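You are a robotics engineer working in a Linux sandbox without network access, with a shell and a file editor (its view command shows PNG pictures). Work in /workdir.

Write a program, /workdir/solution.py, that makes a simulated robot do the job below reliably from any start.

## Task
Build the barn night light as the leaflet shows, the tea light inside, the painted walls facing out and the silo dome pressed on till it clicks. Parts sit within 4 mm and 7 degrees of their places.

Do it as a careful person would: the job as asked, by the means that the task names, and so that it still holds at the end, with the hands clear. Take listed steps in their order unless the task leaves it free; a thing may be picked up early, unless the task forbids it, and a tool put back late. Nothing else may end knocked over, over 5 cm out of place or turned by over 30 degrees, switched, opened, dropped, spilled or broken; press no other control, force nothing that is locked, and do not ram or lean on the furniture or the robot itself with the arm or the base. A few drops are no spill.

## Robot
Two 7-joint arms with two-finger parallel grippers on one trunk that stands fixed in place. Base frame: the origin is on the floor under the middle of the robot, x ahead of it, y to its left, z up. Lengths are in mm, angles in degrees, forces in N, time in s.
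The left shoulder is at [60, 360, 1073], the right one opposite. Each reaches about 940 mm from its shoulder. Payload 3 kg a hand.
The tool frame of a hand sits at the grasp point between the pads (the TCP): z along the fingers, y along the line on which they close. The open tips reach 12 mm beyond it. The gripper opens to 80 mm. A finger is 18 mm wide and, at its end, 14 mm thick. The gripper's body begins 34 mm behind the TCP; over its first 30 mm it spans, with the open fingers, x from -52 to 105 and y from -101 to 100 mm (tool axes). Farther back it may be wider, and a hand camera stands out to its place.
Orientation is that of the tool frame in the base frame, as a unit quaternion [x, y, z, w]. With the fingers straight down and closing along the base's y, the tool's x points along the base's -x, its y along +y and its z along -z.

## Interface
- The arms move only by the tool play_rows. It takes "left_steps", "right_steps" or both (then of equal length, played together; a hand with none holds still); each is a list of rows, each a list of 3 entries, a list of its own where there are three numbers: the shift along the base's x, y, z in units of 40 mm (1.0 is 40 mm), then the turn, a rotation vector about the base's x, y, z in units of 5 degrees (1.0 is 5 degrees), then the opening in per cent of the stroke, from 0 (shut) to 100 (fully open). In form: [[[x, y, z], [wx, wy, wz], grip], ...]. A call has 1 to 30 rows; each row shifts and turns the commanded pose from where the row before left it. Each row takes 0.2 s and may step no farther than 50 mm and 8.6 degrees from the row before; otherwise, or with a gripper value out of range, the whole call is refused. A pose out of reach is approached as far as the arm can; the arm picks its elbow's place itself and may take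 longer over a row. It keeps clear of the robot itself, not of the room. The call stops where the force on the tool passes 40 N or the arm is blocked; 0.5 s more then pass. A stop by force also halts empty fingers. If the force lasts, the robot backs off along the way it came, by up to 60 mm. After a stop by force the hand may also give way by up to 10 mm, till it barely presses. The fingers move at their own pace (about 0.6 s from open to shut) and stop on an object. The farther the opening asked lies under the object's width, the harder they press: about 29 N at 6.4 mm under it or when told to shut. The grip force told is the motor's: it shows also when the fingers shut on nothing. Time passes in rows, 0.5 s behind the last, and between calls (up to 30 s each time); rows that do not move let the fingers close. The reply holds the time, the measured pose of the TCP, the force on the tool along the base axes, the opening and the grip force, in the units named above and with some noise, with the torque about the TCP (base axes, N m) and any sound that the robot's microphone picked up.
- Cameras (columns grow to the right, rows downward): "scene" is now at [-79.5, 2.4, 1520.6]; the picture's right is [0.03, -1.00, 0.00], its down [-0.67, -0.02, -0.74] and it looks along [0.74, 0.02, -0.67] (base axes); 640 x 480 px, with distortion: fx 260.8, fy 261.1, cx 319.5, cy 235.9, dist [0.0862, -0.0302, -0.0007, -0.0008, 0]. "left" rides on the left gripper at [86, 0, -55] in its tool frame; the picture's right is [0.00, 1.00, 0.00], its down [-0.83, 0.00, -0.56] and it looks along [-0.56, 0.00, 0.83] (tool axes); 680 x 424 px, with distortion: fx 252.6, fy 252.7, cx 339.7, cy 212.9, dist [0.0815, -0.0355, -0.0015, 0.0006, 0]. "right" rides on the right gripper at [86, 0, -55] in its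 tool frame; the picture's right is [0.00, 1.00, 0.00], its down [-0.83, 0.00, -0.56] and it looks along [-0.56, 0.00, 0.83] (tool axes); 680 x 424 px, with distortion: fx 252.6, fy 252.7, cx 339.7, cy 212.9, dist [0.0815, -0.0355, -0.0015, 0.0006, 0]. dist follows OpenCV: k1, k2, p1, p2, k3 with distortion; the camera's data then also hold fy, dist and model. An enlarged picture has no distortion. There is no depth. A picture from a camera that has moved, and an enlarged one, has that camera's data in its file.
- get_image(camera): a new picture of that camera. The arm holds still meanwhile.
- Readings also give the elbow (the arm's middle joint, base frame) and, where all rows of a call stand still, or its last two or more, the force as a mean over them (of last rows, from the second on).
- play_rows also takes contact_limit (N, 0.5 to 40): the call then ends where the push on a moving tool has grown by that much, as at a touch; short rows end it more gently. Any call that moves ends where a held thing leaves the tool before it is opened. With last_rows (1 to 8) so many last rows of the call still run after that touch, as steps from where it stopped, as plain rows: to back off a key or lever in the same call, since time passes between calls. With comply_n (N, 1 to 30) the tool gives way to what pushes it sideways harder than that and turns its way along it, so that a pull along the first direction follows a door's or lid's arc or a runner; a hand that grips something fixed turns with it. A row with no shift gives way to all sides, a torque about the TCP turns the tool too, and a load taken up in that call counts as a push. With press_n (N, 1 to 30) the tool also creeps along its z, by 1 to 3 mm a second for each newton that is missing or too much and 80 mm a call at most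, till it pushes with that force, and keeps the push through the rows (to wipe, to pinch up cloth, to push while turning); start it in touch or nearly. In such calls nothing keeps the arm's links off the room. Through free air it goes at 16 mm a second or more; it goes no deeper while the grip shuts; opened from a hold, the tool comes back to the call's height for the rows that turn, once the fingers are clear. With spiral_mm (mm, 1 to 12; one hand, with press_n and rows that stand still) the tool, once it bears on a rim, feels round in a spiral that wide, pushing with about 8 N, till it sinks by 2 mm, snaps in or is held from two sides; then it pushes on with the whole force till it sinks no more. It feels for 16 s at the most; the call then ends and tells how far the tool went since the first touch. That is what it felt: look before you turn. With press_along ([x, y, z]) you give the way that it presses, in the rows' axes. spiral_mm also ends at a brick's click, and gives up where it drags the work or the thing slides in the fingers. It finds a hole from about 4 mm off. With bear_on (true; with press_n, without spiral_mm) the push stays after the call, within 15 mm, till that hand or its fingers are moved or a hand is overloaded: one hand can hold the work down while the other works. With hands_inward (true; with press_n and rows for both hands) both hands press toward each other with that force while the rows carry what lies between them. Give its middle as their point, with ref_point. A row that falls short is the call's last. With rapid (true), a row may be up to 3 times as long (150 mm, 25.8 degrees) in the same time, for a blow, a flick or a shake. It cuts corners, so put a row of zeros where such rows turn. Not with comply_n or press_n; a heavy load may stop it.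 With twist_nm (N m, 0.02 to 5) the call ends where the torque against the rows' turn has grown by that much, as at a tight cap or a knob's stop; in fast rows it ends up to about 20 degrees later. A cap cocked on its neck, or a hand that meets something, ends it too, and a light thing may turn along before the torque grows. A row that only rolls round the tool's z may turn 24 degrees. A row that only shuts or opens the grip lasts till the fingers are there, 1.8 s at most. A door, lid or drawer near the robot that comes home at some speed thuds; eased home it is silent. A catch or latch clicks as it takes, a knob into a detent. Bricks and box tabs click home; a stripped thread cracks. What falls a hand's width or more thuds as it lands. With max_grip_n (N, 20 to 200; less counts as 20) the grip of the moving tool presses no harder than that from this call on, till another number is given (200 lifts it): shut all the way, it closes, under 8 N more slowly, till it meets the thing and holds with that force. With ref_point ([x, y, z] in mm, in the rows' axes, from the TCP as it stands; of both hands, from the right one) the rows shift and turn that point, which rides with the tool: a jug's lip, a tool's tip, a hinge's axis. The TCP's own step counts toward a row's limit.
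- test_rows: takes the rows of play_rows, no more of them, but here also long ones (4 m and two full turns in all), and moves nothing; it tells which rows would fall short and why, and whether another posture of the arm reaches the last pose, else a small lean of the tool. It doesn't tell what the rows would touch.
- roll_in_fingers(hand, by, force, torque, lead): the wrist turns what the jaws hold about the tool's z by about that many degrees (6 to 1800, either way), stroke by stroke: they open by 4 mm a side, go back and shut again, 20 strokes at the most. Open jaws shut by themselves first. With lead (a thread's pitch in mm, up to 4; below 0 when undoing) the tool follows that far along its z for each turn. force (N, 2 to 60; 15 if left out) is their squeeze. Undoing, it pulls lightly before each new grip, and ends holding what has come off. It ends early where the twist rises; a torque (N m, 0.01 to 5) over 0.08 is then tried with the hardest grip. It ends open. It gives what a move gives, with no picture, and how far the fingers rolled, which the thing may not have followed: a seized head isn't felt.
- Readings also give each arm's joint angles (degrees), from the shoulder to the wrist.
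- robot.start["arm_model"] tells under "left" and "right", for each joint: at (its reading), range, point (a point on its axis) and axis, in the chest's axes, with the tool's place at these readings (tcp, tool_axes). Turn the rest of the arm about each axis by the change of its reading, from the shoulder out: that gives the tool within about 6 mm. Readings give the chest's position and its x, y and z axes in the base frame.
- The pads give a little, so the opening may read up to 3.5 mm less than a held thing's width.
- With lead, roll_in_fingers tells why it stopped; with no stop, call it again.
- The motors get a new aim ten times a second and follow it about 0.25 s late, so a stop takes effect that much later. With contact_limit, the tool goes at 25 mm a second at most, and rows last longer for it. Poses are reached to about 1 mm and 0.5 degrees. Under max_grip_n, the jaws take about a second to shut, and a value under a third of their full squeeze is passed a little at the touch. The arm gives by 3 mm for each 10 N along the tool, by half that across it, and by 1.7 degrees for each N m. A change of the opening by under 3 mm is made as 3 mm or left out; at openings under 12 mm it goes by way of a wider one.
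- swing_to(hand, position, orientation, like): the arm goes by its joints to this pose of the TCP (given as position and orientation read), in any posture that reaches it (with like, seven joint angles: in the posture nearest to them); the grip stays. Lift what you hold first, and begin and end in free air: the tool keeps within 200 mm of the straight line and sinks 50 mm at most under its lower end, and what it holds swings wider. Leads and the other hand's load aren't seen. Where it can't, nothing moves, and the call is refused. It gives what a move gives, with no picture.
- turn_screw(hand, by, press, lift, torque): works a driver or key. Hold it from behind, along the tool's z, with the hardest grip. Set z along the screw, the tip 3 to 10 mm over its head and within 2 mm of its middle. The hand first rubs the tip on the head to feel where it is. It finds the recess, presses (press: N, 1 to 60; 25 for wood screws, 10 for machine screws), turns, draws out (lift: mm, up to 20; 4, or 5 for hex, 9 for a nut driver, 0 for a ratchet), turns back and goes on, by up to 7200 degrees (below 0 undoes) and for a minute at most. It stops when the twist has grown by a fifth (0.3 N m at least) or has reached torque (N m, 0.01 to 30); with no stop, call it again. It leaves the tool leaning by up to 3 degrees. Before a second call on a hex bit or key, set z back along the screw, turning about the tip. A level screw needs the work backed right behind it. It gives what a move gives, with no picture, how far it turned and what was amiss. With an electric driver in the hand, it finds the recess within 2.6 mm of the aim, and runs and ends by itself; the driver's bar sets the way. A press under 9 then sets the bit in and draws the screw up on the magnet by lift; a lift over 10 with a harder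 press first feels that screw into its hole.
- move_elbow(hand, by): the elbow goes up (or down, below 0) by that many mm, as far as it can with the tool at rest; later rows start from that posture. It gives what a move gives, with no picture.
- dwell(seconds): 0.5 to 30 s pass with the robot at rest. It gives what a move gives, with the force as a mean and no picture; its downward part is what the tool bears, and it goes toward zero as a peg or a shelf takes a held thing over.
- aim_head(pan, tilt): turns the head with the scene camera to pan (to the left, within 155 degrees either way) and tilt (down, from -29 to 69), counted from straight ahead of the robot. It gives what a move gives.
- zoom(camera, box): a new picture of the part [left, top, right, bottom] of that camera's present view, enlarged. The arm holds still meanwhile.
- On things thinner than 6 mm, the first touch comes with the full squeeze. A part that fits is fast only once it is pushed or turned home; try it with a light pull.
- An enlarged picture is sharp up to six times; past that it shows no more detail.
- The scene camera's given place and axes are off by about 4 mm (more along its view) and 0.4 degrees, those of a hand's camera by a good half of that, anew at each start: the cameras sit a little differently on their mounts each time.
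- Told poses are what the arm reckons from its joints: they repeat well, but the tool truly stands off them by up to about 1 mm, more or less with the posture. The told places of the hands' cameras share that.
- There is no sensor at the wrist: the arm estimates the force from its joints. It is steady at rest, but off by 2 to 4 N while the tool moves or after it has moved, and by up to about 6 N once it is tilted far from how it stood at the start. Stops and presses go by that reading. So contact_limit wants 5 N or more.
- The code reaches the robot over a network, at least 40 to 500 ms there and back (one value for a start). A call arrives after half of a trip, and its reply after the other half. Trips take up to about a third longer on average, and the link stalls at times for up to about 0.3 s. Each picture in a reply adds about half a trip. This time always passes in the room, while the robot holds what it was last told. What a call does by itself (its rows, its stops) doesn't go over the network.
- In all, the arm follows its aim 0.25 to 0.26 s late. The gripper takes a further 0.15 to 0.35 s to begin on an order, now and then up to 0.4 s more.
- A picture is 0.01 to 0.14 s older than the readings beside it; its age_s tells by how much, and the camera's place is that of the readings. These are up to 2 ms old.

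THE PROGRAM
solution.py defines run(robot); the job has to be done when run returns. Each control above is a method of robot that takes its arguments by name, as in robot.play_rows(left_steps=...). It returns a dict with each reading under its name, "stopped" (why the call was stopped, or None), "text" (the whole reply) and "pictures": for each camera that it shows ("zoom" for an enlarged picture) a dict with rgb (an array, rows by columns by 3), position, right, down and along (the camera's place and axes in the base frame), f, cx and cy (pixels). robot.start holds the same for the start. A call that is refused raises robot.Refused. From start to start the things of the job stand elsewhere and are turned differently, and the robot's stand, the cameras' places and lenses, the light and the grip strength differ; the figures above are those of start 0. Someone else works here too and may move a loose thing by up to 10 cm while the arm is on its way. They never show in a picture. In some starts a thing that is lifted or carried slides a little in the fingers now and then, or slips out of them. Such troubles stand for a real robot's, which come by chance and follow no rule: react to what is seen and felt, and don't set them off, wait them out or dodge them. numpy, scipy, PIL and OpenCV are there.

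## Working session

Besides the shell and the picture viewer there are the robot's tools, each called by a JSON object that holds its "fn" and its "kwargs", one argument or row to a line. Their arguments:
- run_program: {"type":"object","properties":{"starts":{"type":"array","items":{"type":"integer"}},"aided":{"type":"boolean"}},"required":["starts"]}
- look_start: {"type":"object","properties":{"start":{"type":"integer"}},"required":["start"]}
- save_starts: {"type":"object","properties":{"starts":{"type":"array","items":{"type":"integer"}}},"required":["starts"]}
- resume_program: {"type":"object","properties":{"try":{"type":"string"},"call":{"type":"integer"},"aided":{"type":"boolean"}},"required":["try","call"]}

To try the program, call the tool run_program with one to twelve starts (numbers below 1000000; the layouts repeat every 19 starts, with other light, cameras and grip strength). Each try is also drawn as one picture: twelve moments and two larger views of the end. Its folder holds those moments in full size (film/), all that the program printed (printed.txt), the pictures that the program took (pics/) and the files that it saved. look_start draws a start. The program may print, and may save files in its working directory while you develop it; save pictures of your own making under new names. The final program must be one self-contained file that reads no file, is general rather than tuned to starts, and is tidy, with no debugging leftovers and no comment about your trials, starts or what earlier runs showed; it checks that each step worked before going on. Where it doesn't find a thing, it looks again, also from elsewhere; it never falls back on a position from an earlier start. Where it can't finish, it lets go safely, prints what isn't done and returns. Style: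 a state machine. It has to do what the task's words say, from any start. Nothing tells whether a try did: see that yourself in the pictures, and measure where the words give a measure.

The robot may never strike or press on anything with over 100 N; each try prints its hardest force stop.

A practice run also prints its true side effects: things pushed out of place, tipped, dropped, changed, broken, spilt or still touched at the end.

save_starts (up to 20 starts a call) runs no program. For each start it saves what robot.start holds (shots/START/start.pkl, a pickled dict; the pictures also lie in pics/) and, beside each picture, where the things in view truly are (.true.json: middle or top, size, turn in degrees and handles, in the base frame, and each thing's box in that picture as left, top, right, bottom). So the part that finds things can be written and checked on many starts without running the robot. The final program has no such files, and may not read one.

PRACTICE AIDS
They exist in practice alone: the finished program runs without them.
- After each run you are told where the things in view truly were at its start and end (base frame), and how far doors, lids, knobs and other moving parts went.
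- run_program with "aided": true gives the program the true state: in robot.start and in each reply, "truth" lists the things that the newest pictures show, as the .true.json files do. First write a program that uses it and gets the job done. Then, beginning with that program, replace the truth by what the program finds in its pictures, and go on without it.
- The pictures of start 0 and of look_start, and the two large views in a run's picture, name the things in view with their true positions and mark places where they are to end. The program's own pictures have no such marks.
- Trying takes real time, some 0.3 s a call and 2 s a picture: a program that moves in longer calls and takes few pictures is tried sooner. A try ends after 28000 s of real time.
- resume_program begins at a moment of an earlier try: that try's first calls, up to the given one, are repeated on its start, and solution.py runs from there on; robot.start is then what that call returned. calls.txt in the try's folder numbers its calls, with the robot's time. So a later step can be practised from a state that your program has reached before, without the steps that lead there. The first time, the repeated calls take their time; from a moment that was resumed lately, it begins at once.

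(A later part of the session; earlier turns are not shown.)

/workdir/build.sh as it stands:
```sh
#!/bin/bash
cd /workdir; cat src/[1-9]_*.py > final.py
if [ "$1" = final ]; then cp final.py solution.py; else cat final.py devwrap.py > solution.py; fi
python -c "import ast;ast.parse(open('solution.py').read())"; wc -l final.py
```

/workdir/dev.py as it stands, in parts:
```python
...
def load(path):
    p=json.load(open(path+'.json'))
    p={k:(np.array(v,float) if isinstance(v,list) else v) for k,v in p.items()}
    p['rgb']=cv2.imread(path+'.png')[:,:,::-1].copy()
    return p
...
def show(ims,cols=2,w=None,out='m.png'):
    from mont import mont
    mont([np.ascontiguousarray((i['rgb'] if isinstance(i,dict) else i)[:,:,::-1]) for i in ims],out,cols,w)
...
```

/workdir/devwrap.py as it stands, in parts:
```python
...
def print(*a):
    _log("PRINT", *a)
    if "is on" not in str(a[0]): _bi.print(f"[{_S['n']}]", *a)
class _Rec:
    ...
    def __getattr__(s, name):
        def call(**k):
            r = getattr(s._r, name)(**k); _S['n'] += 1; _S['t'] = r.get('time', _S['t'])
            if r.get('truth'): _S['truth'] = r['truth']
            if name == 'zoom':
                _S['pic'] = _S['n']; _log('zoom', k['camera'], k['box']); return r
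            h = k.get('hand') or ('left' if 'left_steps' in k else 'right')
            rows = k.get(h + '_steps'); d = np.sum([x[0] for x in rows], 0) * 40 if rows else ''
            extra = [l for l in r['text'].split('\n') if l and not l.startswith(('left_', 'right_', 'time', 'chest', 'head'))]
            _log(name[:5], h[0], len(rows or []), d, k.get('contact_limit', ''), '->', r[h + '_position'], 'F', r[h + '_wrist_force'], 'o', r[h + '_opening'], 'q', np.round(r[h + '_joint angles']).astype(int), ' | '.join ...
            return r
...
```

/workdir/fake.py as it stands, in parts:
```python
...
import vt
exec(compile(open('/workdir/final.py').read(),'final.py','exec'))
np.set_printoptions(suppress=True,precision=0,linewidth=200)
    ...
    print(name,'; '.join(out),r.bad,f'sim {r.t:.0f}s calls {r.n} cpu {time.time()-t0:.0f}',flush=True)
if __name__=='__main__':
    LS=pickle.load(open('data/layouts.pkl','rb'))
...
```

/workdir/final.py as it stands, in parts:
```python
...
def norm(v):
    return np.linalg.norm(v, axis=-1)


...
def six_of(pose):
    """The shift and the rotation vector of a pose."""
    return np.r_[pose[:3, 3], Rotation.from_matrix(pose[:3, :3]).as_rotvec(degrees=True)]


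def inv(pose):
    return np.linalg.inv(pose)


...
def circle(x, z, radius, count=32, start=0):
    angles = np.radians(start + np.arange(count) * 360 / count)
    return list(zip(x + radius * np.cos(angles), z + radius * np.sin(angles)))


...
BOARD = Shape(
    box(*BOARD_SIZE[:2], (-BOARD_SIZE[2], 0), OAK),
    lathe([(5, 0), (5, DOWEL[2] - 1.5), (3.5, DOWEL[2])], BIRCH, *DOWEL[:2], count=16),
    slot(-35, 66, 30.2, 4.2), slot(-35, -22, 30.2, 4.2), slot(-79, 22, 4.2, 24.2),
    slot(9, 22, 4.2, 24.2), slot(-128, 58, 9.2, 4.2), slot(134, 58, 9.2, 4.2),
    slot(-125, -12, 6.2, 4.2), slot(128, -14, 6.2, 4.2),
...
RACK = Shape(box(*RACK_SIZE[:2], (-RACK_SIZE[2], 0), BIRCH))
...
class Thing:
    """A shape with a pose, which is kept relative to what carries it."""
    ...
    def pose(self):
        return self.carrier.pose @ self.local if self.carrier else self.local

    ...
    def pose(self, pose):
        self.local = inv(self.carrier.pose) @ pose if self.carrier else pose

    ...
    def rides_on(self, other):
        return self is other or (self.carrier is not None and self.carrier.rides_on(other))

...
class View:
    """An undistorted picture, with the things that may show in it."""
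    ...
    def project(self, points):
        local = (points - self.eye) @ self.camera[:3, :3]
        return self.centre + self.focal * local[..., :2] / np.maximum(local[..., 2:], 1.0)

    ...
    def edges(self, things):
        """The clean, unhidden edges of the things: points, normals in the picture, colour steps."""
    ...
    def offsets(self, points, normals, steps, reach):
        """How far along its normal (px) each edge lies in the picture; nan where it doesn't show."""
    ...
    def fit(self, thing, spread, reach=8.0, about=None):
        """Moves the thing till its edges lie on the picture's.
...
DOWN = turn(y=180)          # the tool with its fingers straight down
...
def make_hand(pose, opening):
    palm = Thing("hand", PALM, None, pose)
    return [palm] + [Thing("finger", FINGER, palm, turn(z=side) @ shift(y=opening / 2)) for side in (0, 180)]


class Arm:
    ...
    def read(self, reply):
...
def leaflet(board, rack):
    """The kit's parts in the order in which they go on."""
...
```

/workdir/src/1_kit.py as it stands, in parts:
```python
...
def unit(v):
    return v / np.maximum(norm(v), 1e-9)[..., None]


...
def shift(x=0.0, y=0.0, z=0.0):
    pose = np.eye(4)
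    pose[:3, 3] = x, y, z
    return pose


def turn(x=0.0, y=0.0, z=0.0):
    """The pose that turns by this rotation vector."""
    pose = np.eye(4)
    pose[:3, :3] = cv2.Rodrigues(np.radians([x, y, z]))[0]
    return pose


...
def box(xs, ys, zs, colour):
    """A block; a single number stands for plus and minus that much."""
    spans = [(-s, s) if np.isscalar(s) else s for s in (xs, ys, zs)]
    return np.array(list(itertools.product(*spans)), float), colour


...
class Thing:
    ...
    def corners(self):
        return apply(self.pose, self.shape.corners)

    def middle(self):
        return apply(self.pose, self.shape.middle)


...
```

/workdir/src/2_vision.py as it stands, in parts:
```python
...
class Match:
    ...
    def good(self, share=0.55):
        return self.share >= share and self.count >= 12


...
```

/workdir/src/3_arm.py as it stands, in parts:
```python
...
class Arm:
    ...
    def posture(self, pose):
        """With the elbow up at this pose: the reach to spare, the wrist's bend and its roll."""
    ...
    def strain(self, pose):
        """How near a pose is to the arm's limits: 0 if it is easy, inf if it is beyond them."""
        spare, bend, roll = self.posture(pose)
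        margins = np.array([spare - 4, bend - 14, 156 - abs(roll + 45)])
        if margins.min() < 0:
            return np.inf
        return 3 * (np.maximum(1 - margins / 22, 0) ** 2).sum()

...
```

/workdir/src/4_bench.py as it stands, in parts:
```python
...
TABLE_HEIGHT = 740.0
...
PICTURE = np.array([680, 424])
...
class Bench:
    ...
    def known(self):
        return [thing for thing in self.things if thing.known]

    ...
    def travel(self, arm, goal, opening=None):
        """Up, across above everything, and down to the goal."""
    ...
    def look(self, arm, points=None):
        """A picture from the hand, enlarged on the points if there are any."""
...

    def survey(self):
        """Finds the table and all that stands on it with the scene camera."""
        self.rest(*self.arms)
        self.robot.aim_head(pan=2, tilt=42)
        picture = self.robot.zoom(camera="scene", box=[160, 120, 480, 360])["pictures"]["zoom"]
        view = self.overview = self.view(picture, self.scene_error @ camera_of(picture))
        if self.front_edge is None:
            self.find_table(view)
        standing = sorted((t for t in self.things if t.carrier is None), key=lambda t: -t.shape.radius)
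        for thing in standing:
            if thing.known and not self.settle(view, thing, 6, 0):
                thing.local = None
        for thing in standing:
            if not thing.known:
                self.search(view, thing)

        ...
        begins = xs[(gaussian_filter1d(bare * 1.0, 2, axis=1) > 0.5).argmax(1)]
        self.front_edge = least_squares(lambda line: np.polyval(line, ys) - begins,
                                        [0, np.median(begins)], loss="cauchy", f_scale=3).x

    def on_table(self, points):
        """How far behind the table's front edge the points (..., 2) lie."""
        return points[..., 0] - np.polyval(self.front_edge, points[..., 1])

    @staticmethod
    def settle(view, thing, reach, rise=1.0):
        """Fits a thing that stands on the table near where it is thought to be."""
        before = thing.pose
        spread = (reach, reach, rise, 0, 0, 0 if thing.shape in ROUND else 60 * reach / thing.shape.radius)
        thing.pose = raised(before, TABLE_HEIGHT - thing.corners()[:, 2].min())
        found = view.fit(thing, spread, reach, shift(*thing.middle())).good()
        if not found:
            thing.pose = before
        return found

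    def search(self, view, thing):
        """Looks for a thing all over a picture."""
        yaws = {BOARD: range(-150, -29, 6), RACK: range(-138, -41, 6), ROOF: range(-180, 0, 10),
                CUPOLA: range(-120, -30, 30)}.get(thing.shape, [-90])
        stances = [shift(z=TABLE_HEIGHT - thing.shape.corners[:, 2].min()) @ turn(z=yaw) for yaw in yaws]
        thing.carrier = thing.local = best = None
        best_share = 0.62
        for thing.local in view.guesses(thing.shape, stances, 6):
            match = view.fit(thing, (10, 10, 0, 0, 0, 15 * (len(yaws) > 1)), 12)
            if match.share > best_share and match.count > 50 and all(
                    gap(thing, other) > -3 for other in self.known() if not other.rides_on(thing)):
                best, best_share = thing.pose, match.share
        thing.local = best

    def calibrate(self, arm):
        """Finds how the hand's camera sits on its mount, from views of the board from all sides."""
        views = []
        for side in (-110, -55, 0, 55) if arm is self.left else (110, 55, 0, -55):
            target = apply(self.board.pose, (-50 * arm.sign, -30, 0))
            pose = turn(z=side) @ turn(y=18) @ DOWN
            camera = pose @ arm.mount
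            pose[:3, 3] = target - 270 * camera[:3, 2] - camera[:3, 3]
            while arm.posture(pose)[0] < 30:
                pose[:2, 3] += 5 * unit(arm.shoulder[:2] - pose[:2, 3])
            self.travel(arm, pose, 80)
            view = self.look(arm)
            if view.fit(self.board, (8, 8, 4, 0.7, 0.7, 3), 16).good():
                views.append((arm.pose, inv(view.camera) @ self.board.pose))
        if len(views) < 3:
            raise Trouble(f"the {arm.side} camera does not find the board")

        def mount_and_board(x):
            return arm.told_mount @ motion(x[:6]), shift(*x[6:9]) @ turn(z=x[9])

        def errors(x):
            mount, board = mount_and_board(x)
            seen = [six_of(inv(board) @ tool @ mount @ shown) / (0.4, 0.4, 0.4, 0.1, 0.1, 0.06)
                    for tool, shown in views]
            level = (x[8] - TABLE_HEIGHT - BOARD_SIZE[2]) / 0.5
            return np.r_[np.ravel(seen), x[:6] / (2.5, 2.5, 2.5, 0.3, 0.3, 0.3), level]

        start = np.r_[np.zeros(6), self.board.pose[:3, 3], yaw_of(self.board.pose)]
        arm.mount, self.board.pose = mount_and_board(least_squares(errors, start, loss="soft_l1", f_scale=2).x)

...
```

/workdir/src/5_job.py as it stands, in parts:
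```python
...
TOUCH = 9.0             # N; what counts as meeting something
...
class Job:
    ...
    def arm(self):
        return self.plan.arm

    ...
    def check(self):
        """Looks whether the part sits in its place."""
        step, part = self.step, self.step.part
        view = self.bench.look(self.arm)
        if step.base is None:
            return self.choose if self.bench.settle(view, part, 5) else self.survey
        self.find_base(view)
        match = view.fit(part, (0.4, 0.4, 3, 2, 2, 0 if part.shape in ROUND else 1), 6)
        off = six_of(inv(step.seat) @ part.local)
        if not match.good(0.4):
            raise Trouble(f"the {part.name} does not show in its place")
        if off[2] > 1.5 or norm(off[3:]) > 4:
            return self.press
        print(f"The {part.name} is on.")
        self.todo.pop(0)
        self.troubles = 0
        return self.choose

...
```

View /workdir/start0/pics/000_scene.png

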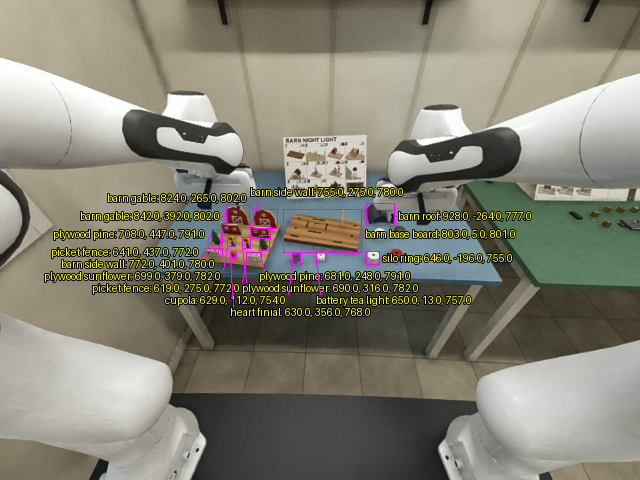

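```bash
cd /workdir && tail -42 runs/014_start19/log.txt | cut -c1-230; grep -v "^ " runs/014_start19/calls.txt | tail -3 | cut -c1-300
```

```text
[70 160] == choose front gable
[70 160] == pick front gable
[70 160]   plan left [-0.   0.  83.5  0.  -0.   0. ] 0 0
[71 165] play_ r 22 [-369.11 -458.06  147.11]  -> [430.5, -521.7, 1049.8] F [0.6, 0.1, 0.7] o 19.8 q [-20 -24  -4 146  -2  57 -22] right joints allow a turn about the tool's z of: [190.0, -230.0]
[72 167] swing r 0   -> [429.7, -519.6, 1050.1] F [1.0, -0.8, -0.1] o 19.8 q [-23 -24   0 147   0  57 -23] 
[73 171] play_ l 18 [ 384.65 -240.21 -148.42]  -> [814.8, 280.0, 900.2] F [0.7, -1.9, 0.9] o 21.1 q [ -3  50  14  68 -12  63 -87] left joints allow a turn about the tool's z of: [130.0, -220.0]
[74 171] zoom left [0, 0, 680, 424]
[74 171]   fit#83 rack 0.67/406 [-0.13  0.48  0.13  0.    0.    0.5 ] @ [720.59 359.88 758.13] -98.6 
[75 174] play_ l 6 [  0.89   0.99 -26.35]  -> [815.3, 281.2, 874.5] F [-0.1, -0.4, 1.3] o 21.1 q [ -3  52  14  69 -13  60 -87] left joints allow a turn about the tool's z of: [130.0, -220.0]
[76 177] play_ l 12 [  0.02  -0.4  -28.87] 9.0 -> [815.3, 281.1, 845.6] F [1.2, -0.6, 0.8] o 21.1 q [ -3  55  13  68 -13  58 -87] left joints allow a turn about the tool's z of: [130.0, -220.0]
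[77 178] play_ l 4 [ 0.02 -0.3  -3.97] 9.0 -> [815.8, 281.1, 841.8] F [1.6, -0.2, 1.0] o 21.1 q [ -3  55  13  69 -13  57 -87] left joints allow a turn about the tool's z of: [130.0, -230.0]
[78 180] play_ l 2 [0 0 0]  -> [815.6, 281.2, 841.6] F [1.1, -0.1, 0.7] o 8.0 q [ -3  55  13  69 -13  57 -87] left joints allow a turn about the tool's z of: [130.0, -230.0]
[79 182] play_ l 6 [ 0.  0. 14.]  -> [815.3, 281.1, 856.4] F [1.8, -1.7, 0.1] o 8.0 q [ -3  54  13  69 -13  58 -87] left joints allow a turn about the tool's z of: [130.0, -220.0]
[79 182] == carry front gable
[80 185] play_ l 7 [  0.     0.   122.14]  -> [815.1, 280.9, 978.3] F [0.4, -1.0, 0.8] o 8.0 q [ -3  46  15  65 -11  70 -88] left joints allow a turn about the tool's z of: [130.0, -220.0]
[81 188] play_ l 11 [ -40.65 -222.43    0.24]  -> [774.4, 58.2, 977.8] F [2.0, 0.3, -0.2] o 8.0 q [ 14  52  17  55 -14  75 -75] left joints allow a turn about the tool's z of: [140.0, -200.0]
[82 190] play_ l 7 [  0.05   0.27 -95.82]  -> [774.3, 58.1, 882.2] F [1.6, -1.9, 3.1] o 8.0 q [ 13  56  16  61 -15  64 -74] left joints allow a turn about the tool's z of: [140.0, -210.0]
[82 190] == insert front gable
[83 190] zoom left [0, 0, 680, 424]
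[83 190]   fit#84 board 0.94/485 [ 1.78  0.38 -0.14  0.    0.   -0.04] @ [789.82  19.41 761.86] -102.9 true-err [ 0.82 -0.59 -0.39] 0.1 tilt 0
[83 190]   fit#85 front gable 0.63/331 [-0.08  0.18 -0.37  0.3  -0.04 -0.12] @ [773.81  57.84 799.14] -102.7 true-err [0.92 0.85 0.64] 0.3 tilt 0
[84 193] play_ l 10 [  2.05   0.6  -23.28] 9.0 -> [776.7, 58.8, 858.7] F [2.0, -0.6, 1.5] o 8.0 q [ 14  59  16  60 -15  63 -74] left joints allow a turn about the tool's z of: [140.0, -210.0]
[85 193] zoom left [0, 0, 680, 424]
[85 193]   fit#86 board 0.91/453 [-0.13 -0.13  0.19  0.    0.   -0.02] @ [789.7   19.28 762.19] -102.9 true-err [ 0.7  -0.72 -0.06] 0.1 tilt 0
[85 193]   fit#87 front gable 0.25/336 [-0.05  0.07  0.01  0.02 -0.04  0.01] @ [776.12  57.82 775.94] -102.8 true-err [ 0.25 -0.14  0.44] 0.2 tilt 0
[86 199] play_ l 22 [ -0.34   0.37 -15.26] 9.0 -> [775.9, 59.7, 845.5] F [-0.5, -0.8, 3.2] o 8.0 q [ 13  59  16  62 -15  60 -74] left joints allow a turn about the tool's z of: [140.0, -210.0]
[86 199] == release front gable
[87 201] play_ l 2 [0 0 0]  -> [775.8, 59.7, 844.6] F [-0.7, -1.7, 1.8] o 17.9 q [ 13  59  16  62 -15  60 -74] left joints allow a turn about the tool's z of: [140.0, -210.0]
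[88 203] play_ l 8 [ 0.  0. 60.]  -> [775.8, 59.2, 904.6] F [0.3, -0.8, 1.2] o 17.9 q [ 13  54  16  61 -15  65 -75] left joints allow a turn about the tool's z of: [140.0, -210.0]
[88 203] == check front gable
[89 203] zoom left [0, 0, 680, 424]
[89 203]   fit#88 board 0.78/661 [0.   0.03 0.05 0.   0.   0.02] @ [789.7   19.3  762.05] -102.9 true-err [ 0.7 -0.7 -0.2] 0.1 tilt 0
[89 203]   fit#89 front gable 0.37/335 [ 0.02 -0.39 -0.3  -0.61  0.54 -0.32] @ [775.65  58.39 761.75] -103.2 true-err [-0.03 -0.12  0.25] -0.2 tilt 0
[89 203] PRINT Trouble: the front gable does not show in its place
[89 203] == recover front gable
[89 203] == finish front gable
[90 205] play_ l 2 [0 0 0]  -> [775.9, 59.2, 904.6] F [0.3, -0.8, 1.2] o 28.2 q [ 13  54  16  61 -15  65 -75] left joints allow a turn about the tool's z of: [140.0, -210.0]
[91 207] play_ r 2 [0 0 0]  -> [429.8, -519.6, 1050.0] F [-0.1, -1.2, -0.9] o 29.8 q [-23 -24   0 147   0  57 -23] right joints allow a turn about the tool's z of: [190.0, -230.0]
[92 212] play_ l 22 [-345.9  460.8  145.4]  -> [429.3, 520.1, 1049.9] F [2.8, 0.1, 2.0] o 28.2 q [-19 -24  -4 147  -2  57 -22] left joints allow a turn about the tool's z of: [230.0, -190.0]
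[93 214] swing l 0   -> [430.3, 519.8, 1049.6] F [2.4, -0.4, 2.0] o 28.2 q [-22 -24  -2 147  -1  57 -23] 
[93 214] PRINT Not done: front gable, back gable, left wall, right wall, roof, cupola, heart, lower white ring, red ring, upper white ring, dome, left sunflower, right sunflower, right pine, left pine, right fence, left fence
[93 214] real 223.50139212608337 cpu 9.628641186
91 207.1 s play_rows
92 212.4 s play_rows
93 213.5 s swing_to
```

```bash
cd /workdir && cat > rf.py <<'EOF'
# replay fits of a run:  python rf.py RUN fitno [fitno...]
import sys,pickle,glob,json
from dev import show
exec(compile(open('/workdir/final.py').read(),'final.py','exec'))
np.set_printoptions(suppress=True,precision=2,linewidth=200)
def rundir(n):
    n=str(n)
    return sorted(glob.glob('/workdir/runs/%03d_*'%int(n) if n.isdigit() else '/workdir/runs/%03d_start%s'%(int(n.split('_')[0]),n.split('_')[1])))[0]
def fits(n): return pickle.load(open(rundir(n)+'/fits.pkl','rb'))
def scene(n,rec):
    board,rack=Thing('board',BOARD),Thing('rack',RACK)
    things=[board,rack]+[s.part for s in leaflet(board,rack)]+make_hand(DOWN,0)+make_hand(DOWN,0)
    for t,(c,l) in zip(things,rec['state']): t.carrier=None if c is None else things[c];t.local=l
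    rgb=cv2.imread(rundir(n)+'/pics/%03d_zoom.png'%rec['pic'])[:,:,::-1]
    v=View(dict(rgb=rgb,f=rec['f'],cx=rec['c'][0],cy=rec['c'][1]),rec['camera'],things,740.,rec['colour'])
    return v,things[rec['thing']]
def draw(v,things,s=2,crop=None):
    im=cv2.resize(v.rgb.astype(np.uint8),None,fx=s,fy=s,interpolation=cv2.INTER_CUBIC)
    P,n,st=v.edges(things)
    if len(P):
        o=v.offsets(P,n,st,1.0);px=v.project(P);tol=np.maximum(.5*v.focal/norm(P-v.eye),.9)
        for q,d,t in zip(px,o,tol):
            cv2.circle(im,tuple(np.round(((q+.5)*s-.5)*16).astype(int)),18,(0,255,0) if abs(d)<t else (255,255,0) if np.isfinite(d) else (255,0,255),-1,cv2.LINE_AA,4)
        if crop:
            a=np.maximum((px.min(0)-crop)*s,0).astype(int);b=((px.max(0)+crop)*s).astype(int);im=im[a[1]:b[1],a[0]:b[0]]
    return im
def refit(n,k,F=None):
    rec=(F or fits(n))[k];v,t=scene(n,rec);b=t.pose;fr=b if rec['about'] is None else rec['about']
    m=v.fit(t,rec['spread'],rec['reach'],rec['about'])
    print(k,t.name,'%.2f/%d'%(m.share,m.count),six_of(inv(fr)@t.pose@inv(b)@fr))
    return v,t
def fitsize(im,w=680,h=424):
    s=min(w/im.shape[1],h/im.shape[0]);im=cv2.resize(im,None,fx=s,fy=s,interpolation=cv2.INTER_AREA);o=np.zeros((h,w,3),np.uint8);o[:im.shape[0],:im.shape[1]]=im[:h,:w];return o
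if __name__=='__main__':
    ims=[];crop=None if 'full' in sys.argv else 40
    for k in sys.argv[2:]:
        if k.lstrip('-').isdigit():
            v,t=refit(sys.argv[1],int(k));ims.append(fitsize(draw(v,[x for x in v.things if x.known and x.rides_on(t)],2,crop)))
    show(ims,2)
EOF
python rf.py 14 -5 -4 -3 -2 -1 full
```

```text
[ WARN:0@0.599] global loadsave.cpp:275 findDecoder imread_('/workdir/runs/014_start19/pics/083_zoom.png'): can't open/read file: check file path/integrity
Traceback (most recent call last):
  File "/workdir/rf.py", line 38, in <module>
    v,t=refit(sys.argv[1],int(k));ims.append(fitsize(draw(v,[x for x in v.things if x.known and x.rides_on(t)],2,crop)))
        ~~~~~^^^^^^^^^^^^^^^^^^^^
  File "/workdir/rf.py", line 28, in refit
    rec=(F or fits(n))[k];v,t=scene(n,rec);b=t.pose;fr=b if rec['about'] is None else rec['about']
                              ~~~~~^^^^^^^
  File "/workdir/rf.py", line 14, in scene
    rgb=cv2.imread(rundir(n)+'/pics/%03d_zoom.png'%rec['pic'])[:,:,::-1]
        ~~~~~~~~~~~~~~~~~~~~~~~~~~~~~~~~~~~~~~~~~~~~~~~~~~~~~~^^^^^^^^^^
TypeError: 'NoneType' object is not subscriptable
```

```bash
cd /workdir && python - <<'EOF'
import re
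s=open('rf.py').read()
s=s.replace("""    rgb=cv2.imread(rundir(n)+'/pics/%03d_zoom.png'%rec['pic'])[:,:,::-1]""","""    zs=[int(l[1:].split()[0]) for l in open(rundir(n)+'/log.txt') if '] zoom ' in l]
    rgb=cv2.imread(sorted(glob.glob(rundir(n)+'/pics/*_zoom.png'),key=lambda f:int(f.split('/')[-1].split('_')[0]))[zs.index(rec['pic'])])[:,:,::-1]""")
open('rf.py','w').write(s)
EOF
python rf.py 14 -7 -5 -3 -1 full
```

```text
-7 rack 0.67/406 [-0.13  0.48  0.13  0.    0.    0.5 ]
-5 front gable 0.63/331 [-0.08  0.18 -0.37  0.3  -0.04 -0.12]
-3 front gable 0.25/336 [-0.05  0.07  0.01  0.02 -0.04  0.01]
-1 front gable 0.37/335 [ 0.02 -0.39 -0.3  -0.61  0.54 -0.32]
```

View /workdir/m.png

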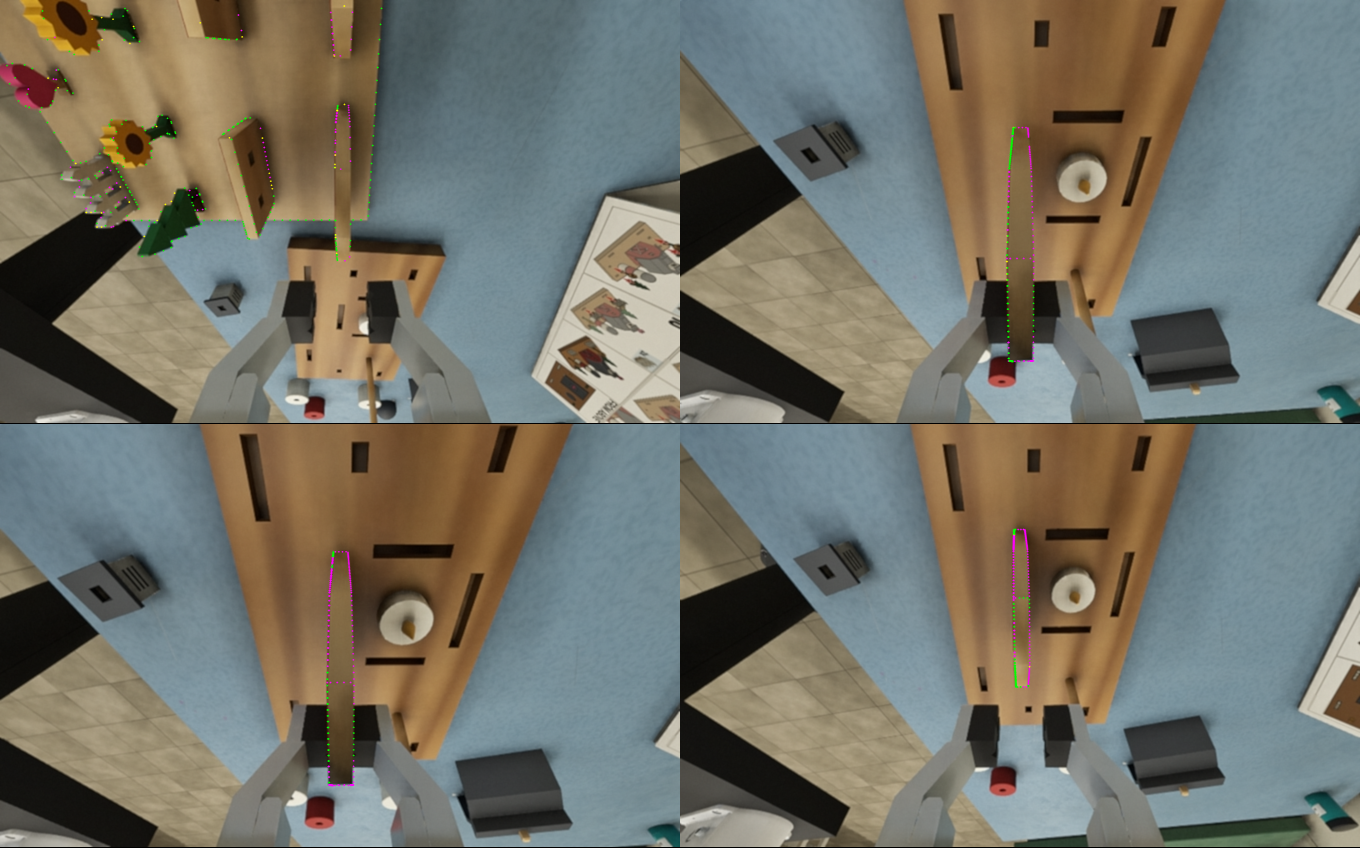

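```bash
cd /workdir && cat > ed.py <<'EOF'
def sub(f,a,b,n=1):
    f='/workdir/'+(f if '.' in f else {'1':'src/1_kit.py','2':'src/2_vision.py','3':'src/3_arm.py','4':'src/4_bench.py','5':'src/5_job.py'}[f])
    s=open(f).read();assert s.count(a)==n,(s.count(a),a);open(f,'w').write(s.replace(a,b))
EOF
python - <<'EOF'
from ed import sub
sub('4','''    def survey(self):
''','''    @staticmethod
    def aimed(arm, target, bearing, height):
        """The pose with this bearing and height from which the camera looks at the target, or near it."""
        camera = shift(z=height) @ bearing @ arm.mount
        seen = camera[:3, 3] + camera[:3, 2] * (target[2] - camera[2, 3]) / camera[2, 2]
        pose = shift(*(target - seen)[:2], height) @ bearing
        while arm.posture(pose)[0] < 30:
            pose[:2, 3] += 5 * unit(arm.shoulder[:2] - pose[:2, 3])
        return pose

    def viewpoints(self, arm, thing):
        """Poses of the hand for looking at the thing, those that show most of it first."""
        def merit(pose):
            blank = {"rgb": np.zeros((*PICTURE[::-1], 3)), "f": 500, "cx": PICTURE[0] / 2, "cy": PICTURE[1] / 2}
            view = View(blank, pose @ arm.mount, self.things, TABLE_HEIGHT, self.colour)
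            contrast = np.minimum(norm(view.edges([thing])[2]) - 30, 40).clip(0).sum()
            return contrast / (150 + abs(arm.posture(pose)[2] - arm.posture(arm.pose)[2]))

        height = max(t.corners()[:, 2].max() for t in self.known()) + 45
        poses = [self.aimed(arm, thing.middle(), turn(z=side) @ DOWN, height) for side in range(-150, 180, 30)]
        return sorted((pose for pose in poses if arm.strain(pose) < 1), key=merit, reverse=True)

    def survey(self):
''')
sub('4','''            pose = turn(z=side) @ turn(y=18) @ DOWN
            camera = pose @ arm.mount
            pose[:3, 3] = target - 270 * camera[:3, 2] - camera[:3, 3]
            while arm.posture(pose)[0] < 30:
                pose[:2, 3] += 5 * unit(arm.shoulder[:2] - pose[:2, 3])
            self.travel(arm, pose, 80)
''','''            self.travel(arm, self.aimed(arm, target, turn(z=side) @ turn(y=18) @ DOWN, target[2] + 180), 80)
''')
sub('5','''        view = self.bench.look(self.arm)
        if step.base is None:
            return self.choose if self.bench.settle(view, part, 5) else self.survey
''','''        if step.base is None:
            return self.choose if self.bench.settle(self.bench.look(self.arm), part, 5) else self.survey
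        self.bench.travel(self.arm, self.bench.viewpoints(self.arm, part)[0])
        view = self.bench.look(self.arm, np.vstack([part.corners() + d for d in box(50, 50, (0,), 0)[0]]))
''')
sub('5','if not match.good(0.4):','if not match.good(0.2):')
sub('devwrap.py',"""'chest', 'head'))]""","""'chest', 'head')) and 'joints allow' not in l]""")
EOF
./build.sh; python fake.py 0 v
```

```text
1355 final.py
0 tea light l lean20 tw0 z19; HAUL rack [730. 338. -98.]>[722. 362. -98.]; HAUL board [ 803.   -0. -101.]>[ 788.   25. -104.]; front gable l lean0 tw0 z84; aside cupola r [ 628. -396.]; HAUL board [ 788.   25. -104.]>[660.  65. -98.]; back gable l lean0 tw180 z84; left wall l lean0 tw180 z52; right wall l lean0 tw0 z58; roof r lean28 tw90 z64; cupola r lean0 tw90 z25; heart l lean0 tw0 z28; lower white ring r lean0 tw0 z30; red ring r lean0 tw0 z30; upper white ring r lean0 tw0 z30; dome r lean0 tw0 z15; left sunflower l lean6 tw0 z45; right sunflower l lean13 tw0 z45; right pine l lean0 tw0 z72; left pine l lean0 tw0 z64; right fence l lean0 tw90 z26; left fence l lean0 tw90 z26; All parts are on. {} sim 906s calls 351 cpu 9
```

{"fn": "run_program", "kwargs": {
  "starts": [19,4],
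  "aided": true
}}

```text
start 19: the program ran to its end; ended at 519 s after 210 calls; force stops 0; side effects: none; picture: runs/015_start19/film.png
truly, at the start (base frame, mm): barn base board middle [803.0, 5.0, 801.0], turned -101.0 degrees; barn gable middle [842.0, 392.0, 802.0], turned -98.0 degrees; barn gable middle [824.0, 265.0, 802.0], turned -98.0 degrees; barn side wall middle [772.0, 401.0, 780.0], turned -98.0 degrees; barn side wall middle [755.0, 275.0, 780.0], turned -98.0 degrees; plywood pine middle [708.0, 447.0, 791.0], turned -98.0 degrees; plywood pine middle [681.0, 248.0, 791.0], turned -98.0 degrees; plywood sunflower middle [699.0, 379.0, 782.0], turned -98.0 degrees; plywood sunflower middle [690.0, 316.0, 782.0], turned -98.0 degrees; picket fence middle [641.0, 437.0, 772.0], turned -98.0 degrees; picket fence middle [619.0, 275.0, 772.0], turned -98.0 degrees; battery tea light middle [650.0, 13.0, 757.0], turned -92.0 degrees; barn roof middle [928.0, -264.0, 777.0], turned -87.0 degrees; cupola middle [629.0, 112.0, 754.0], turned -85.0 degrees; heart finial middle [630.0, 356.0, 768.0], turned -98.0 degrees; silo ring middle [646.0, -196.0, 755.0], turned -85.0 degrees
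truly, at the end (base frame, mm): barn base board middle [667.0, 62.0, 801.0], turned -98.0 degrees; barn gable middle [737.0, 88.0, 806.0], turned 82.0 degrees; barn gable middle [650.0, 100.0, 806.0], turned -98.0 degrees; barn side wall middle [699.0, 138.0, 784.0], turned 172.0 degrees; barn side wall middle [687.0, 50.0, 784.0], turned -8.0 degrees; plywood pine middle [701.0, 465.0, 791.0], turned -100.0 degrees; plywood pine middle [668.0, 268.0, 791.0], turned -99.0 degrees; plywood sunflower middle [690.0, 398.0, 782.0], turned -101.0 degrees; plywood sunflower middle [679.0, 335.0, 782.0], turned -99.0 degrees; picket fence middle [634.0, 458.0, 772.0], turned -100.0 degrees; picket fence middle [607.0, 296.0, 772.0], turned -99.0 degrees; battery tea light middle [694.0, 93.0, 775.0], turned -10.0 degrees; barn roof middle [928.0, -264.0, 777.0], turned -87.0 degrees; cupola middle [713.0, -384.0, 754.0], turned -90.0 degrees; heart finial middle [621.0, 377.0, 768.0], turned -99.0 degrees; silo ring middle [646.0, -196.0, 755.0], turned -85.0 degrees
[205] Trouble: the right wall does not go in
[210] Not done: right wall, roof, cupola, heart, lower white ring, red ring, upper white ring, dome, left sunflower, right sunflower, right pine, left pine, right fence, left fence

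start 4: the program ran to its end; ended at 196 s after 92 calls; force stops 0; side effects: none; picture: runs/015_start4/film.png
truly, at the start (base frame, mm): barn base board middle [823.0, 68.0, 801.0], turned -66.0 degrees; barn gable middle [908.0, 464.0, 802.0], turned -94.0 degrees; barn gable middle [899.0, 337.0, 802.0], turned -94.0 degrees; barn side wall middle [838.0, 469.0, 780.0], turned -94.0 degrees; barn side wall middle [830.0, 341.0, 780.0], turned -94.0 degrees; plywood pine middle [770.0, 509.0, 791.0], turned -94.0 degrees; plywood pine middle [757.0, 310.0, 791.0], turned -94.0 degrees; plywood sunflower middle [766.0, 442.0, 782.0], turned -94.0 degrees; plywood sunflower middle [762.0, 378.0, 782.0], turned -94.0 degrees; picket fence middle [704.0, 496.0, 772.0], turned -94.0 degrees; picket fence middle [694.0, 332.0, 772.0], turned -94.0 degrees; battery tea light middle [585.0, 25.0, 757.0], turned -89.0 degrees; barn roof middle [846.0, -227.0, 777.0], turned -82.0 degrees; cupola middle [610.0, 215.0, 754.0], turned -95.0 degrees; heart finial middle [699.0, 414.0, 768.0], turned -94.0 degrees; silo ring middle [630.0, -194.0, 755.0], turned -80.0 degrees
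truly, at the end (base frame, mm): barn base board middle [823.0, 68.0, 801.0], turned -66.0 degrees; barn gable middle [829.0, 497.0, 802.0], turned -90.0 degrees; barn gable middle [789.0, 90.0, 806.0], turned -66.0 degrees; barn side wall middle [759.0, 497.0, 780.0], turned -90.0 degrees; barn side wall middle [760.0, 370.0, 780.0], turned -90.0 degrees; plywood pine middle [689.0, 533.0, 791.0], turned -90.0 degrees; plywood pine middle [690.0, 333.0, 791.0], turned -90.0 degrees; plywood sunflower middle [689.0, 465.0, 782.0], turned -93.0 degrees; plywood sunflower middle [689.0, 401.0, 782.0], turned -89.0 degrees; picket fence middle [624.0, 515.0, 772.0], turned -90.0 degrees; picket fence middle [625.0, 350.0, 772.0], turned -90.0 degrees; battery tea light middle [830.0, 108.0, 775.0], turned 10.0 degrees; barn roof middle [846.0, -227.0, 777.0], turned -82.0 degrees; cupola middle [557.0, 266.0, 754.0], turned -93.0 degrees; heart finial middle [625.0, 433.0, 768.0], turned -90.0 degrees; silo ring middle [630.0, -194.0, 755.0], turned -80.0 degrees
[87] Trouble: the cupola is not where it was
[92] Not done: back gable, left wall, right wall, roof, cupola, heart, lower white ring, red ring, upper white ring, dome, left sunflower, right sunflower, right pine, left pine, right fence, left fence
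```

```bash
cd /workdir; cat > lg.sh <<'EOF'
#!/bin/bash
# lg.sh RUNDIR from to  : compact log between call numbers
awk -v a=$2 -v b=$3 '{n=substr($1,2)+0; if(n>=a&&n<=b)print}' runs/$1/log.txt | sed -E 's/ q \[[^]]*\]//; s/play_ //; s/ +/ /g; s/\[ /[/g; s/the force on the tool changed by as much as was asked/TOUCH/' | grep -v " zoom " | cut -c1-${4:-200}
EOF
chmod +x lg.sh; ./lg.sh 015_start19 150 206
```

```text
[150 354] l 4 [-0.67 -0.1 -3.85] 9.0 -> [763.8, 417.9, 809.7] F [1.6, -1.2, 0.5] o 21.1 
[151 356] l 2 [0 0 0] -> [763.9, 417.7, 809.7] F [1.8, -1.2, 0.6] o 7.4 
[152 358] l 6 [0. 0. 14.] -> [763.7, 418.3, 823.8] F [1.0, 0.9, -0.1] o 7.4 
[152 358] == carry left wall
[153 360] l 7 [0. 0. 124.14] -> [763.3, 418.0, 947.7] F [-0.2, -1.7, 0.6] o 7.4 
[154 361] move_ l 0 -> [763.7, 418.1, 948.4] F [1.1, -0.6, 1.9] o 7.4 left hand out of reach, approached as far as the arm can: row 1
[155 365] l 16 [-64.05 -280.84 -0.46] -> [698.9, 136.9, 947.7] F [2.0, 1.2, 0.5] o 7.4 
[156 367] l 5 [0.75 0.36 -43.26] -> [700.9, 137.7, 904.7] F [2.2, 0.4, 0.5] o 7.4 
[156 367] == insert left wall
[157 367] fit#104 board 0.81/570 [0.07 -0.05 0.14 0. 0. -0.01] @ [667.22 61.85 762.14] -97.6 true-err [0.22 -0.15 -0.11] 0.4 tilt 0
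[157 367] fit#105 left wall 0.57/206 [0.26 0.14 0.09 -0.12 0.03 0.14] @ [700.56 137.7 853.16] 172.3 true-err [0.54 -0.25 -0.34] -0.7 tilt 0
[158 371] l 10 [-0.99 -0.48 -24.02] 9.0 -> [699.3, 136.8, 881.2] F [2.8, -0.5, 0.7] o 7.4 
[159 371] fit#106 board 0.84/535 [-0.3 -0.05 0.08 0. 0. 0.01] @ [666.92 61.8 762.08] -97.6 true-err [-0.08 -0.2 -0.17] 0.4 tilt 0
[159 371] fit#107 left wall 0.66/211 [0.18 0.08 0.03 -0.07 0.11 -0.1 ] @ [698.45 136.99 829.3 ] 172.4 true-err [0.48 0.01 -0.2 ] -0.6 tilt 0
[160 378] l 30 [0.69 0.27 -15.28] 9.0 -> [700.3, 136.8, 866.3] F [1.9, -0.5, 1.3] o 7.4 
[161 385] l 30 [0. 0. -49.19] 9.0 -> [700.2, 137.1, 818.2] F [1.8, 0.4, 0.4] o 7.4 
[162 388] l 8 [0. 0. -4.25] 9.0 -> [700.5, 137.1, 814.9] F [1.2, -0.7, 1.6] o 7.4 
[162 388] == release left wall
[163 389] l 2 [0 0 0] -> [700.2, 137.0, 813.9] F [1.9, -0.4, 1.9] o 18.2 
[164 392] l 8 [0. 0. 60.] -> [700.2, 137.3, 874.0] F [3.1, -1.1, 0.3] o 18.2 
[164 392] == check left wall
[165 393] l 4 [0. 0. 24.63] -> [699.8, 137.2, 899.3] F [1.1, 0.2, 0.6] o 18.2 
[166 396] l 7 [-30.28 16.17 7.28] -> [670.0, 152.9, 905.9] F [3.3, -0.6, 1.6] o 18.2 
[167 396] fit#108 board 0.80/582 [0.38 0.05 0.25 0. 0. -0.02] @ [667.3 61.85 762.25] -97.6 true-err [0.3 -0.15 0. ] 0.4 tilt 0
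[167 396] fit#109 left wall 0.69/434 [0.09 -0.06 0.51 -0.02 -0.08 0.21] @ [699.52 137.3 762.76] 172.6 true-err [0.56 -0.66 1.26] 0.6 tilt 0
[167 396] PRINT The left wall is on.
[167 396] == choose left wall
[167 396] == pick right wall
[167 396] plan left [-0. 0. 58.5 0. -0. 0. ] 0 0
[168 400] l 13 [73.11 138.2 -6.86] -> [742.8, 291.9, 898.7] F [0.8, -1.4, 1.9] o 18.2 
[169 401] l 4 [0.46 -0.76 -22.25] -> [742.7, 290.5, 876.3] F [1.6, -1.4, 1.5] o 18.2 
[170 401] fit#110 rack 0.73/348 [0.05 0.3 0.09 0. 0. 0.22] @ [719.32 360.33 758.09] -99.2 
[171 404] l 7 [1.13 1.54 -45.49] -> [744.3, 291.4, 831.8] F [1.3, 0.1, 0.5] o 18.2 
[172 406] l 5 [-0.72 0.13 -11.21] 9.0 -> [743.8, 292.0, 820.5] F [1.4, -0.6, 0.5] o 18.2 
[173 408] l 4 [-0.22 -0.47 -3.91] 9.0 -> [743.5, 291.8, 816.6] F [1.4, -1.4, 2.3] o 18.2 
[174 409] l 2 [0 0 0] -> [743.3, 291.7, 816.5] F [0.9, -1.2, 2.2] o 7.0 
[175 411] l 6 [0. 0. 14.] -> [743.3, 291.1, 830.3] F [1.1, 0.2, -0.2] o 7.0 
[175 411] == carry right wall
[176 414] l 7 [0. 0. 123.9] -> [743.0, 291.2, 954.4] F [1.7, 0.6, 0.4] o 7.0 
[177 418] l 17 [-54.76 -237.78 -0.2 ] -> [689.0, 53.2, 953.7] F [1.3, -0.7, 0.7] o 7.0 
[178 420] l 5 [-0.76 0.22 -43.13] -> [688.3, 53.7, 910.9] F [0.8, -1.1, 1.4] o 7.0 
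[178 420] == insert right wall
[179 420] fit#111 board 0.70/471 [-0.7 0.04 0.14 0. 0. -0.03] @ [666.6 61.89 762.14] -97.7 true-err [-0.4 -0.11 -0.11] 0.3 tilt 0
[179 420] fit#112 right wall 0.69/188 [0.17 0. 0.08 0.02 0.24 -0.07] @ [687.54 50.54 852.63] -7.3 true-err [-0.25 -1.29 0.1 ] -0.3 tilt 2
[180 423] l 10 [-0.45 -0.26 -23.49] 9.0 -> [687.5, 53.2, 887.6] F [1.0, 0.1, 1.6] o 7.0 
[181 423] fit#113 board 0.68/430 [0.1 0.34 0.11 0. 0. -0. ] @ [666.7 62.24 762.11] -97.7 true-err [-0.3 0.24 -0.14] 0.3 tilt 0
[181 423] fit#114 right wall 0.68/196 [0.05 0.03 -0.1 -0.02 0.04 0.04] @ [686.73 50.63 829.33] -7.7 true-err [-0.01 -0.36 -0.2 ] 0.3 tilt 2
[182 431] l 30 [0.34 0.4 -15.29] 9.0 -> [688.2, 53.4, 873.9] F [1.7, -1.1, 1.4] o 7.0 
[183 438] l 30 [0. 0. -46.19] 9.0 -> [688.3, 53.6, 827.9] F [0.2, -1.4, 1.8] o 7.0 
[184 439] l 2 [0. 0. -0.75] 9.0 -> [688.1, 53.6, 827.6] F [-0.7, -1.1, 3.4] o 7.0 
[185 443] l 17 [0. 0. 69.81] -> [687.7, 54.0, 896.6] F [1.4, 0.9, 0.2] o 7.0 
[185 443] == insert right wall
[186 443] fit#115 board 0.70/438 [-0.01 0.07 0.33 0. 0. 0.01] @ [666.69 62.31 762.33] -97.7 true-err [-0.31 0.31 0.08] 0.3 tilt 0
[186 443] fit#116 right wall 0.71/192 [0.09 -0. -0.09 0.13 0.09 -0.08] @ [687.42 50.85 838.11] -7.6 true-err [-0.48 -0.9 0.57] 0.4 tilt 3
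[187 446] l 7 [0.05 -0.38 -8.77] 9.0 -> [687.8, 53.5, 887.5] F [2.5, -1.1, 1.6] o 7.0 
[188 446] fit#117 board 0.69/432 [0.06 -0.23 0.33 0. 0. -0.02] @ [666.75 62.07 762.33] -97.7 true-err [-0.25 0.07 0.08] 0.3 tilt 0
[188 446] fit#118 right wall 0.70/195 [0.05 0.02 -0.07 0.08 0.05 0.01] @ [687.32 50.49 829.65] -7.6 true-err [-0.53 -0.43 0.13] 0.4 tilt 2
[189 454] l 30 [0.09 0.18 -15.4 ] 9.0 -> [688.3, 53.3, 873.2] F [2.4, -0.6, 0.9] o 7.0 
[190 460] l 30 [0. 0. -46.19] 9.0 -> [688.1, 53.4, 828.2] F [3.0, -0.8, 1.2] o 7.0 
[191 462] l 2 [0. 0. -0.75] 9.0 -> [688.2, 53.3, 827.3] F [1.6, -0.8, 1.7] o 7.0 
[192 466] l 18 [0. 0. 70.17] -> [687.8, 53.7, 897.8] F [1.0, -1.1, 1.8] o 7.0 
[192 466] == insert right wall
[193 466] fit#119 board 0.70/439 [0.15 -0.22 0.1 0. 0. 0. ] @ [666.89 61.86 762.1 ] -97.7 true-err [-0.11 -0.14 -0.15] 0.3 tilt 0
[193 466] fit#120 right wall 0.67/190 [0.07 0.03 -0.07 0.15 0.07 -0.03] @ [687.32 50.37 839.37] -7.6 true-err [0.49 -1.49 -0.16] 0.4 tilt 3
[194 469] l 7 [0.17 -0.05 -10.27] 9.0 -> [687.9, 53.5, 886.6] F [2.7, -0.1, 2.1] o 7.0 
[195 469] fit#121 board 0.68/429 [-0.33 0.29 0.13 0. 0. -0.03] @ [666.57 62.15 762.13] -97.7 true-err [-0.43 0.15 -0.12] 0.3 tilt 0
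[195 469] fit#122 right wall 0.70/196 [0.07 0.02 -0.08 0.08 0.06 0.03] @ [686.8 50.63 828.6 ] -7.7 true-err [0.01 -1.21 0.07] 0.3 tilt 3
[196 476] l 30 [0.25 -0.1 -14.53] 9.0 -> [688.2, 53.5, 874.1] F [0.6, -0.4, 1.2] o 7.0 
[197 483] l 30 [0. 0. -46.19] 9.0 -> [688.3, 53.6, 828.4] F [1.3, -0.2, 0.8] o 7.0 
[198 484] l 2 [0. 0. -0.75] 9.0 -> [687.9, 53.6, 827.4] F [0.4, 0.1, 1.1] o 7.0 
[199 489] l 17 [0. 0. 69.72] -> [688.4, 53.9, 896.2] F [0.7, -0.4, 1.6] o 7.0 
[199 489] == insert right wall
[200 489] fit#123 board 0.69/451 [0.24 0.11 0.21 0. 0. 0.03] @ [666.81 62.25 762.21] -97.7 true-err [-0.19 0.25 -0.04] 0.3 tilt 0
[200 489] fit#124 right wall 0.65/193 [0.03 0.02 -0.05 0.09 0.03 0. ] @ [687.44 50.98 838.23] -7.6 true-err [-0.35 -0.83 0.7 ] 0.4 tilt 3
[201 492] l 7 [-0.13 -0.42 -9.01] 9.0 -> [688.2, 52.5, 887.0] F [0.4, -0.5, 0.8] o 7.0 
[202 492] fit#125 board 0.69/443 [-0.06 -0.05 0.08 0. 0. 0. ] @ [666.75 62.21 762.08] -97.7 true-err [-0.25 0.21 -0.17] 0.3 tilt 0
[202 492] fit#126 right wall 0.73/192 [-0. 0.01 -0.02 0.08 0.02 0. ] @ [687.23 49.7 829.1 ] -7.6 true-err [-0.53 -1.07 0.56] 0.4 tilt 3
[203 499] l 30 [-0.05 0.73 -15.07] 9.0 -> [688.1, 53.6, 873.8] F [2.8, -0.5, 1.4] o 7.0 
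[204 506] l 30 [0. 0. -46.19] 9.0 -> [688.5, 53.2, 828.3] F [0.6, 0.4, 3.7] o 7.0 
[205 507] l 2 [0. 0. -0.75] 9.0 -> [688.5, 53.2, 828.3] F [0.9, 0.1, 4.1] o 7.0 
[205 507] PRINT Trouble: the right wall does not go in
[205 507] == recover right wall
[205 507] == finish right wall
[206 509] l 2 [0 0 0] -> [688.2, 53.6, 827.0] F [1.4, -1.0, 0.4] o 17.3 
```

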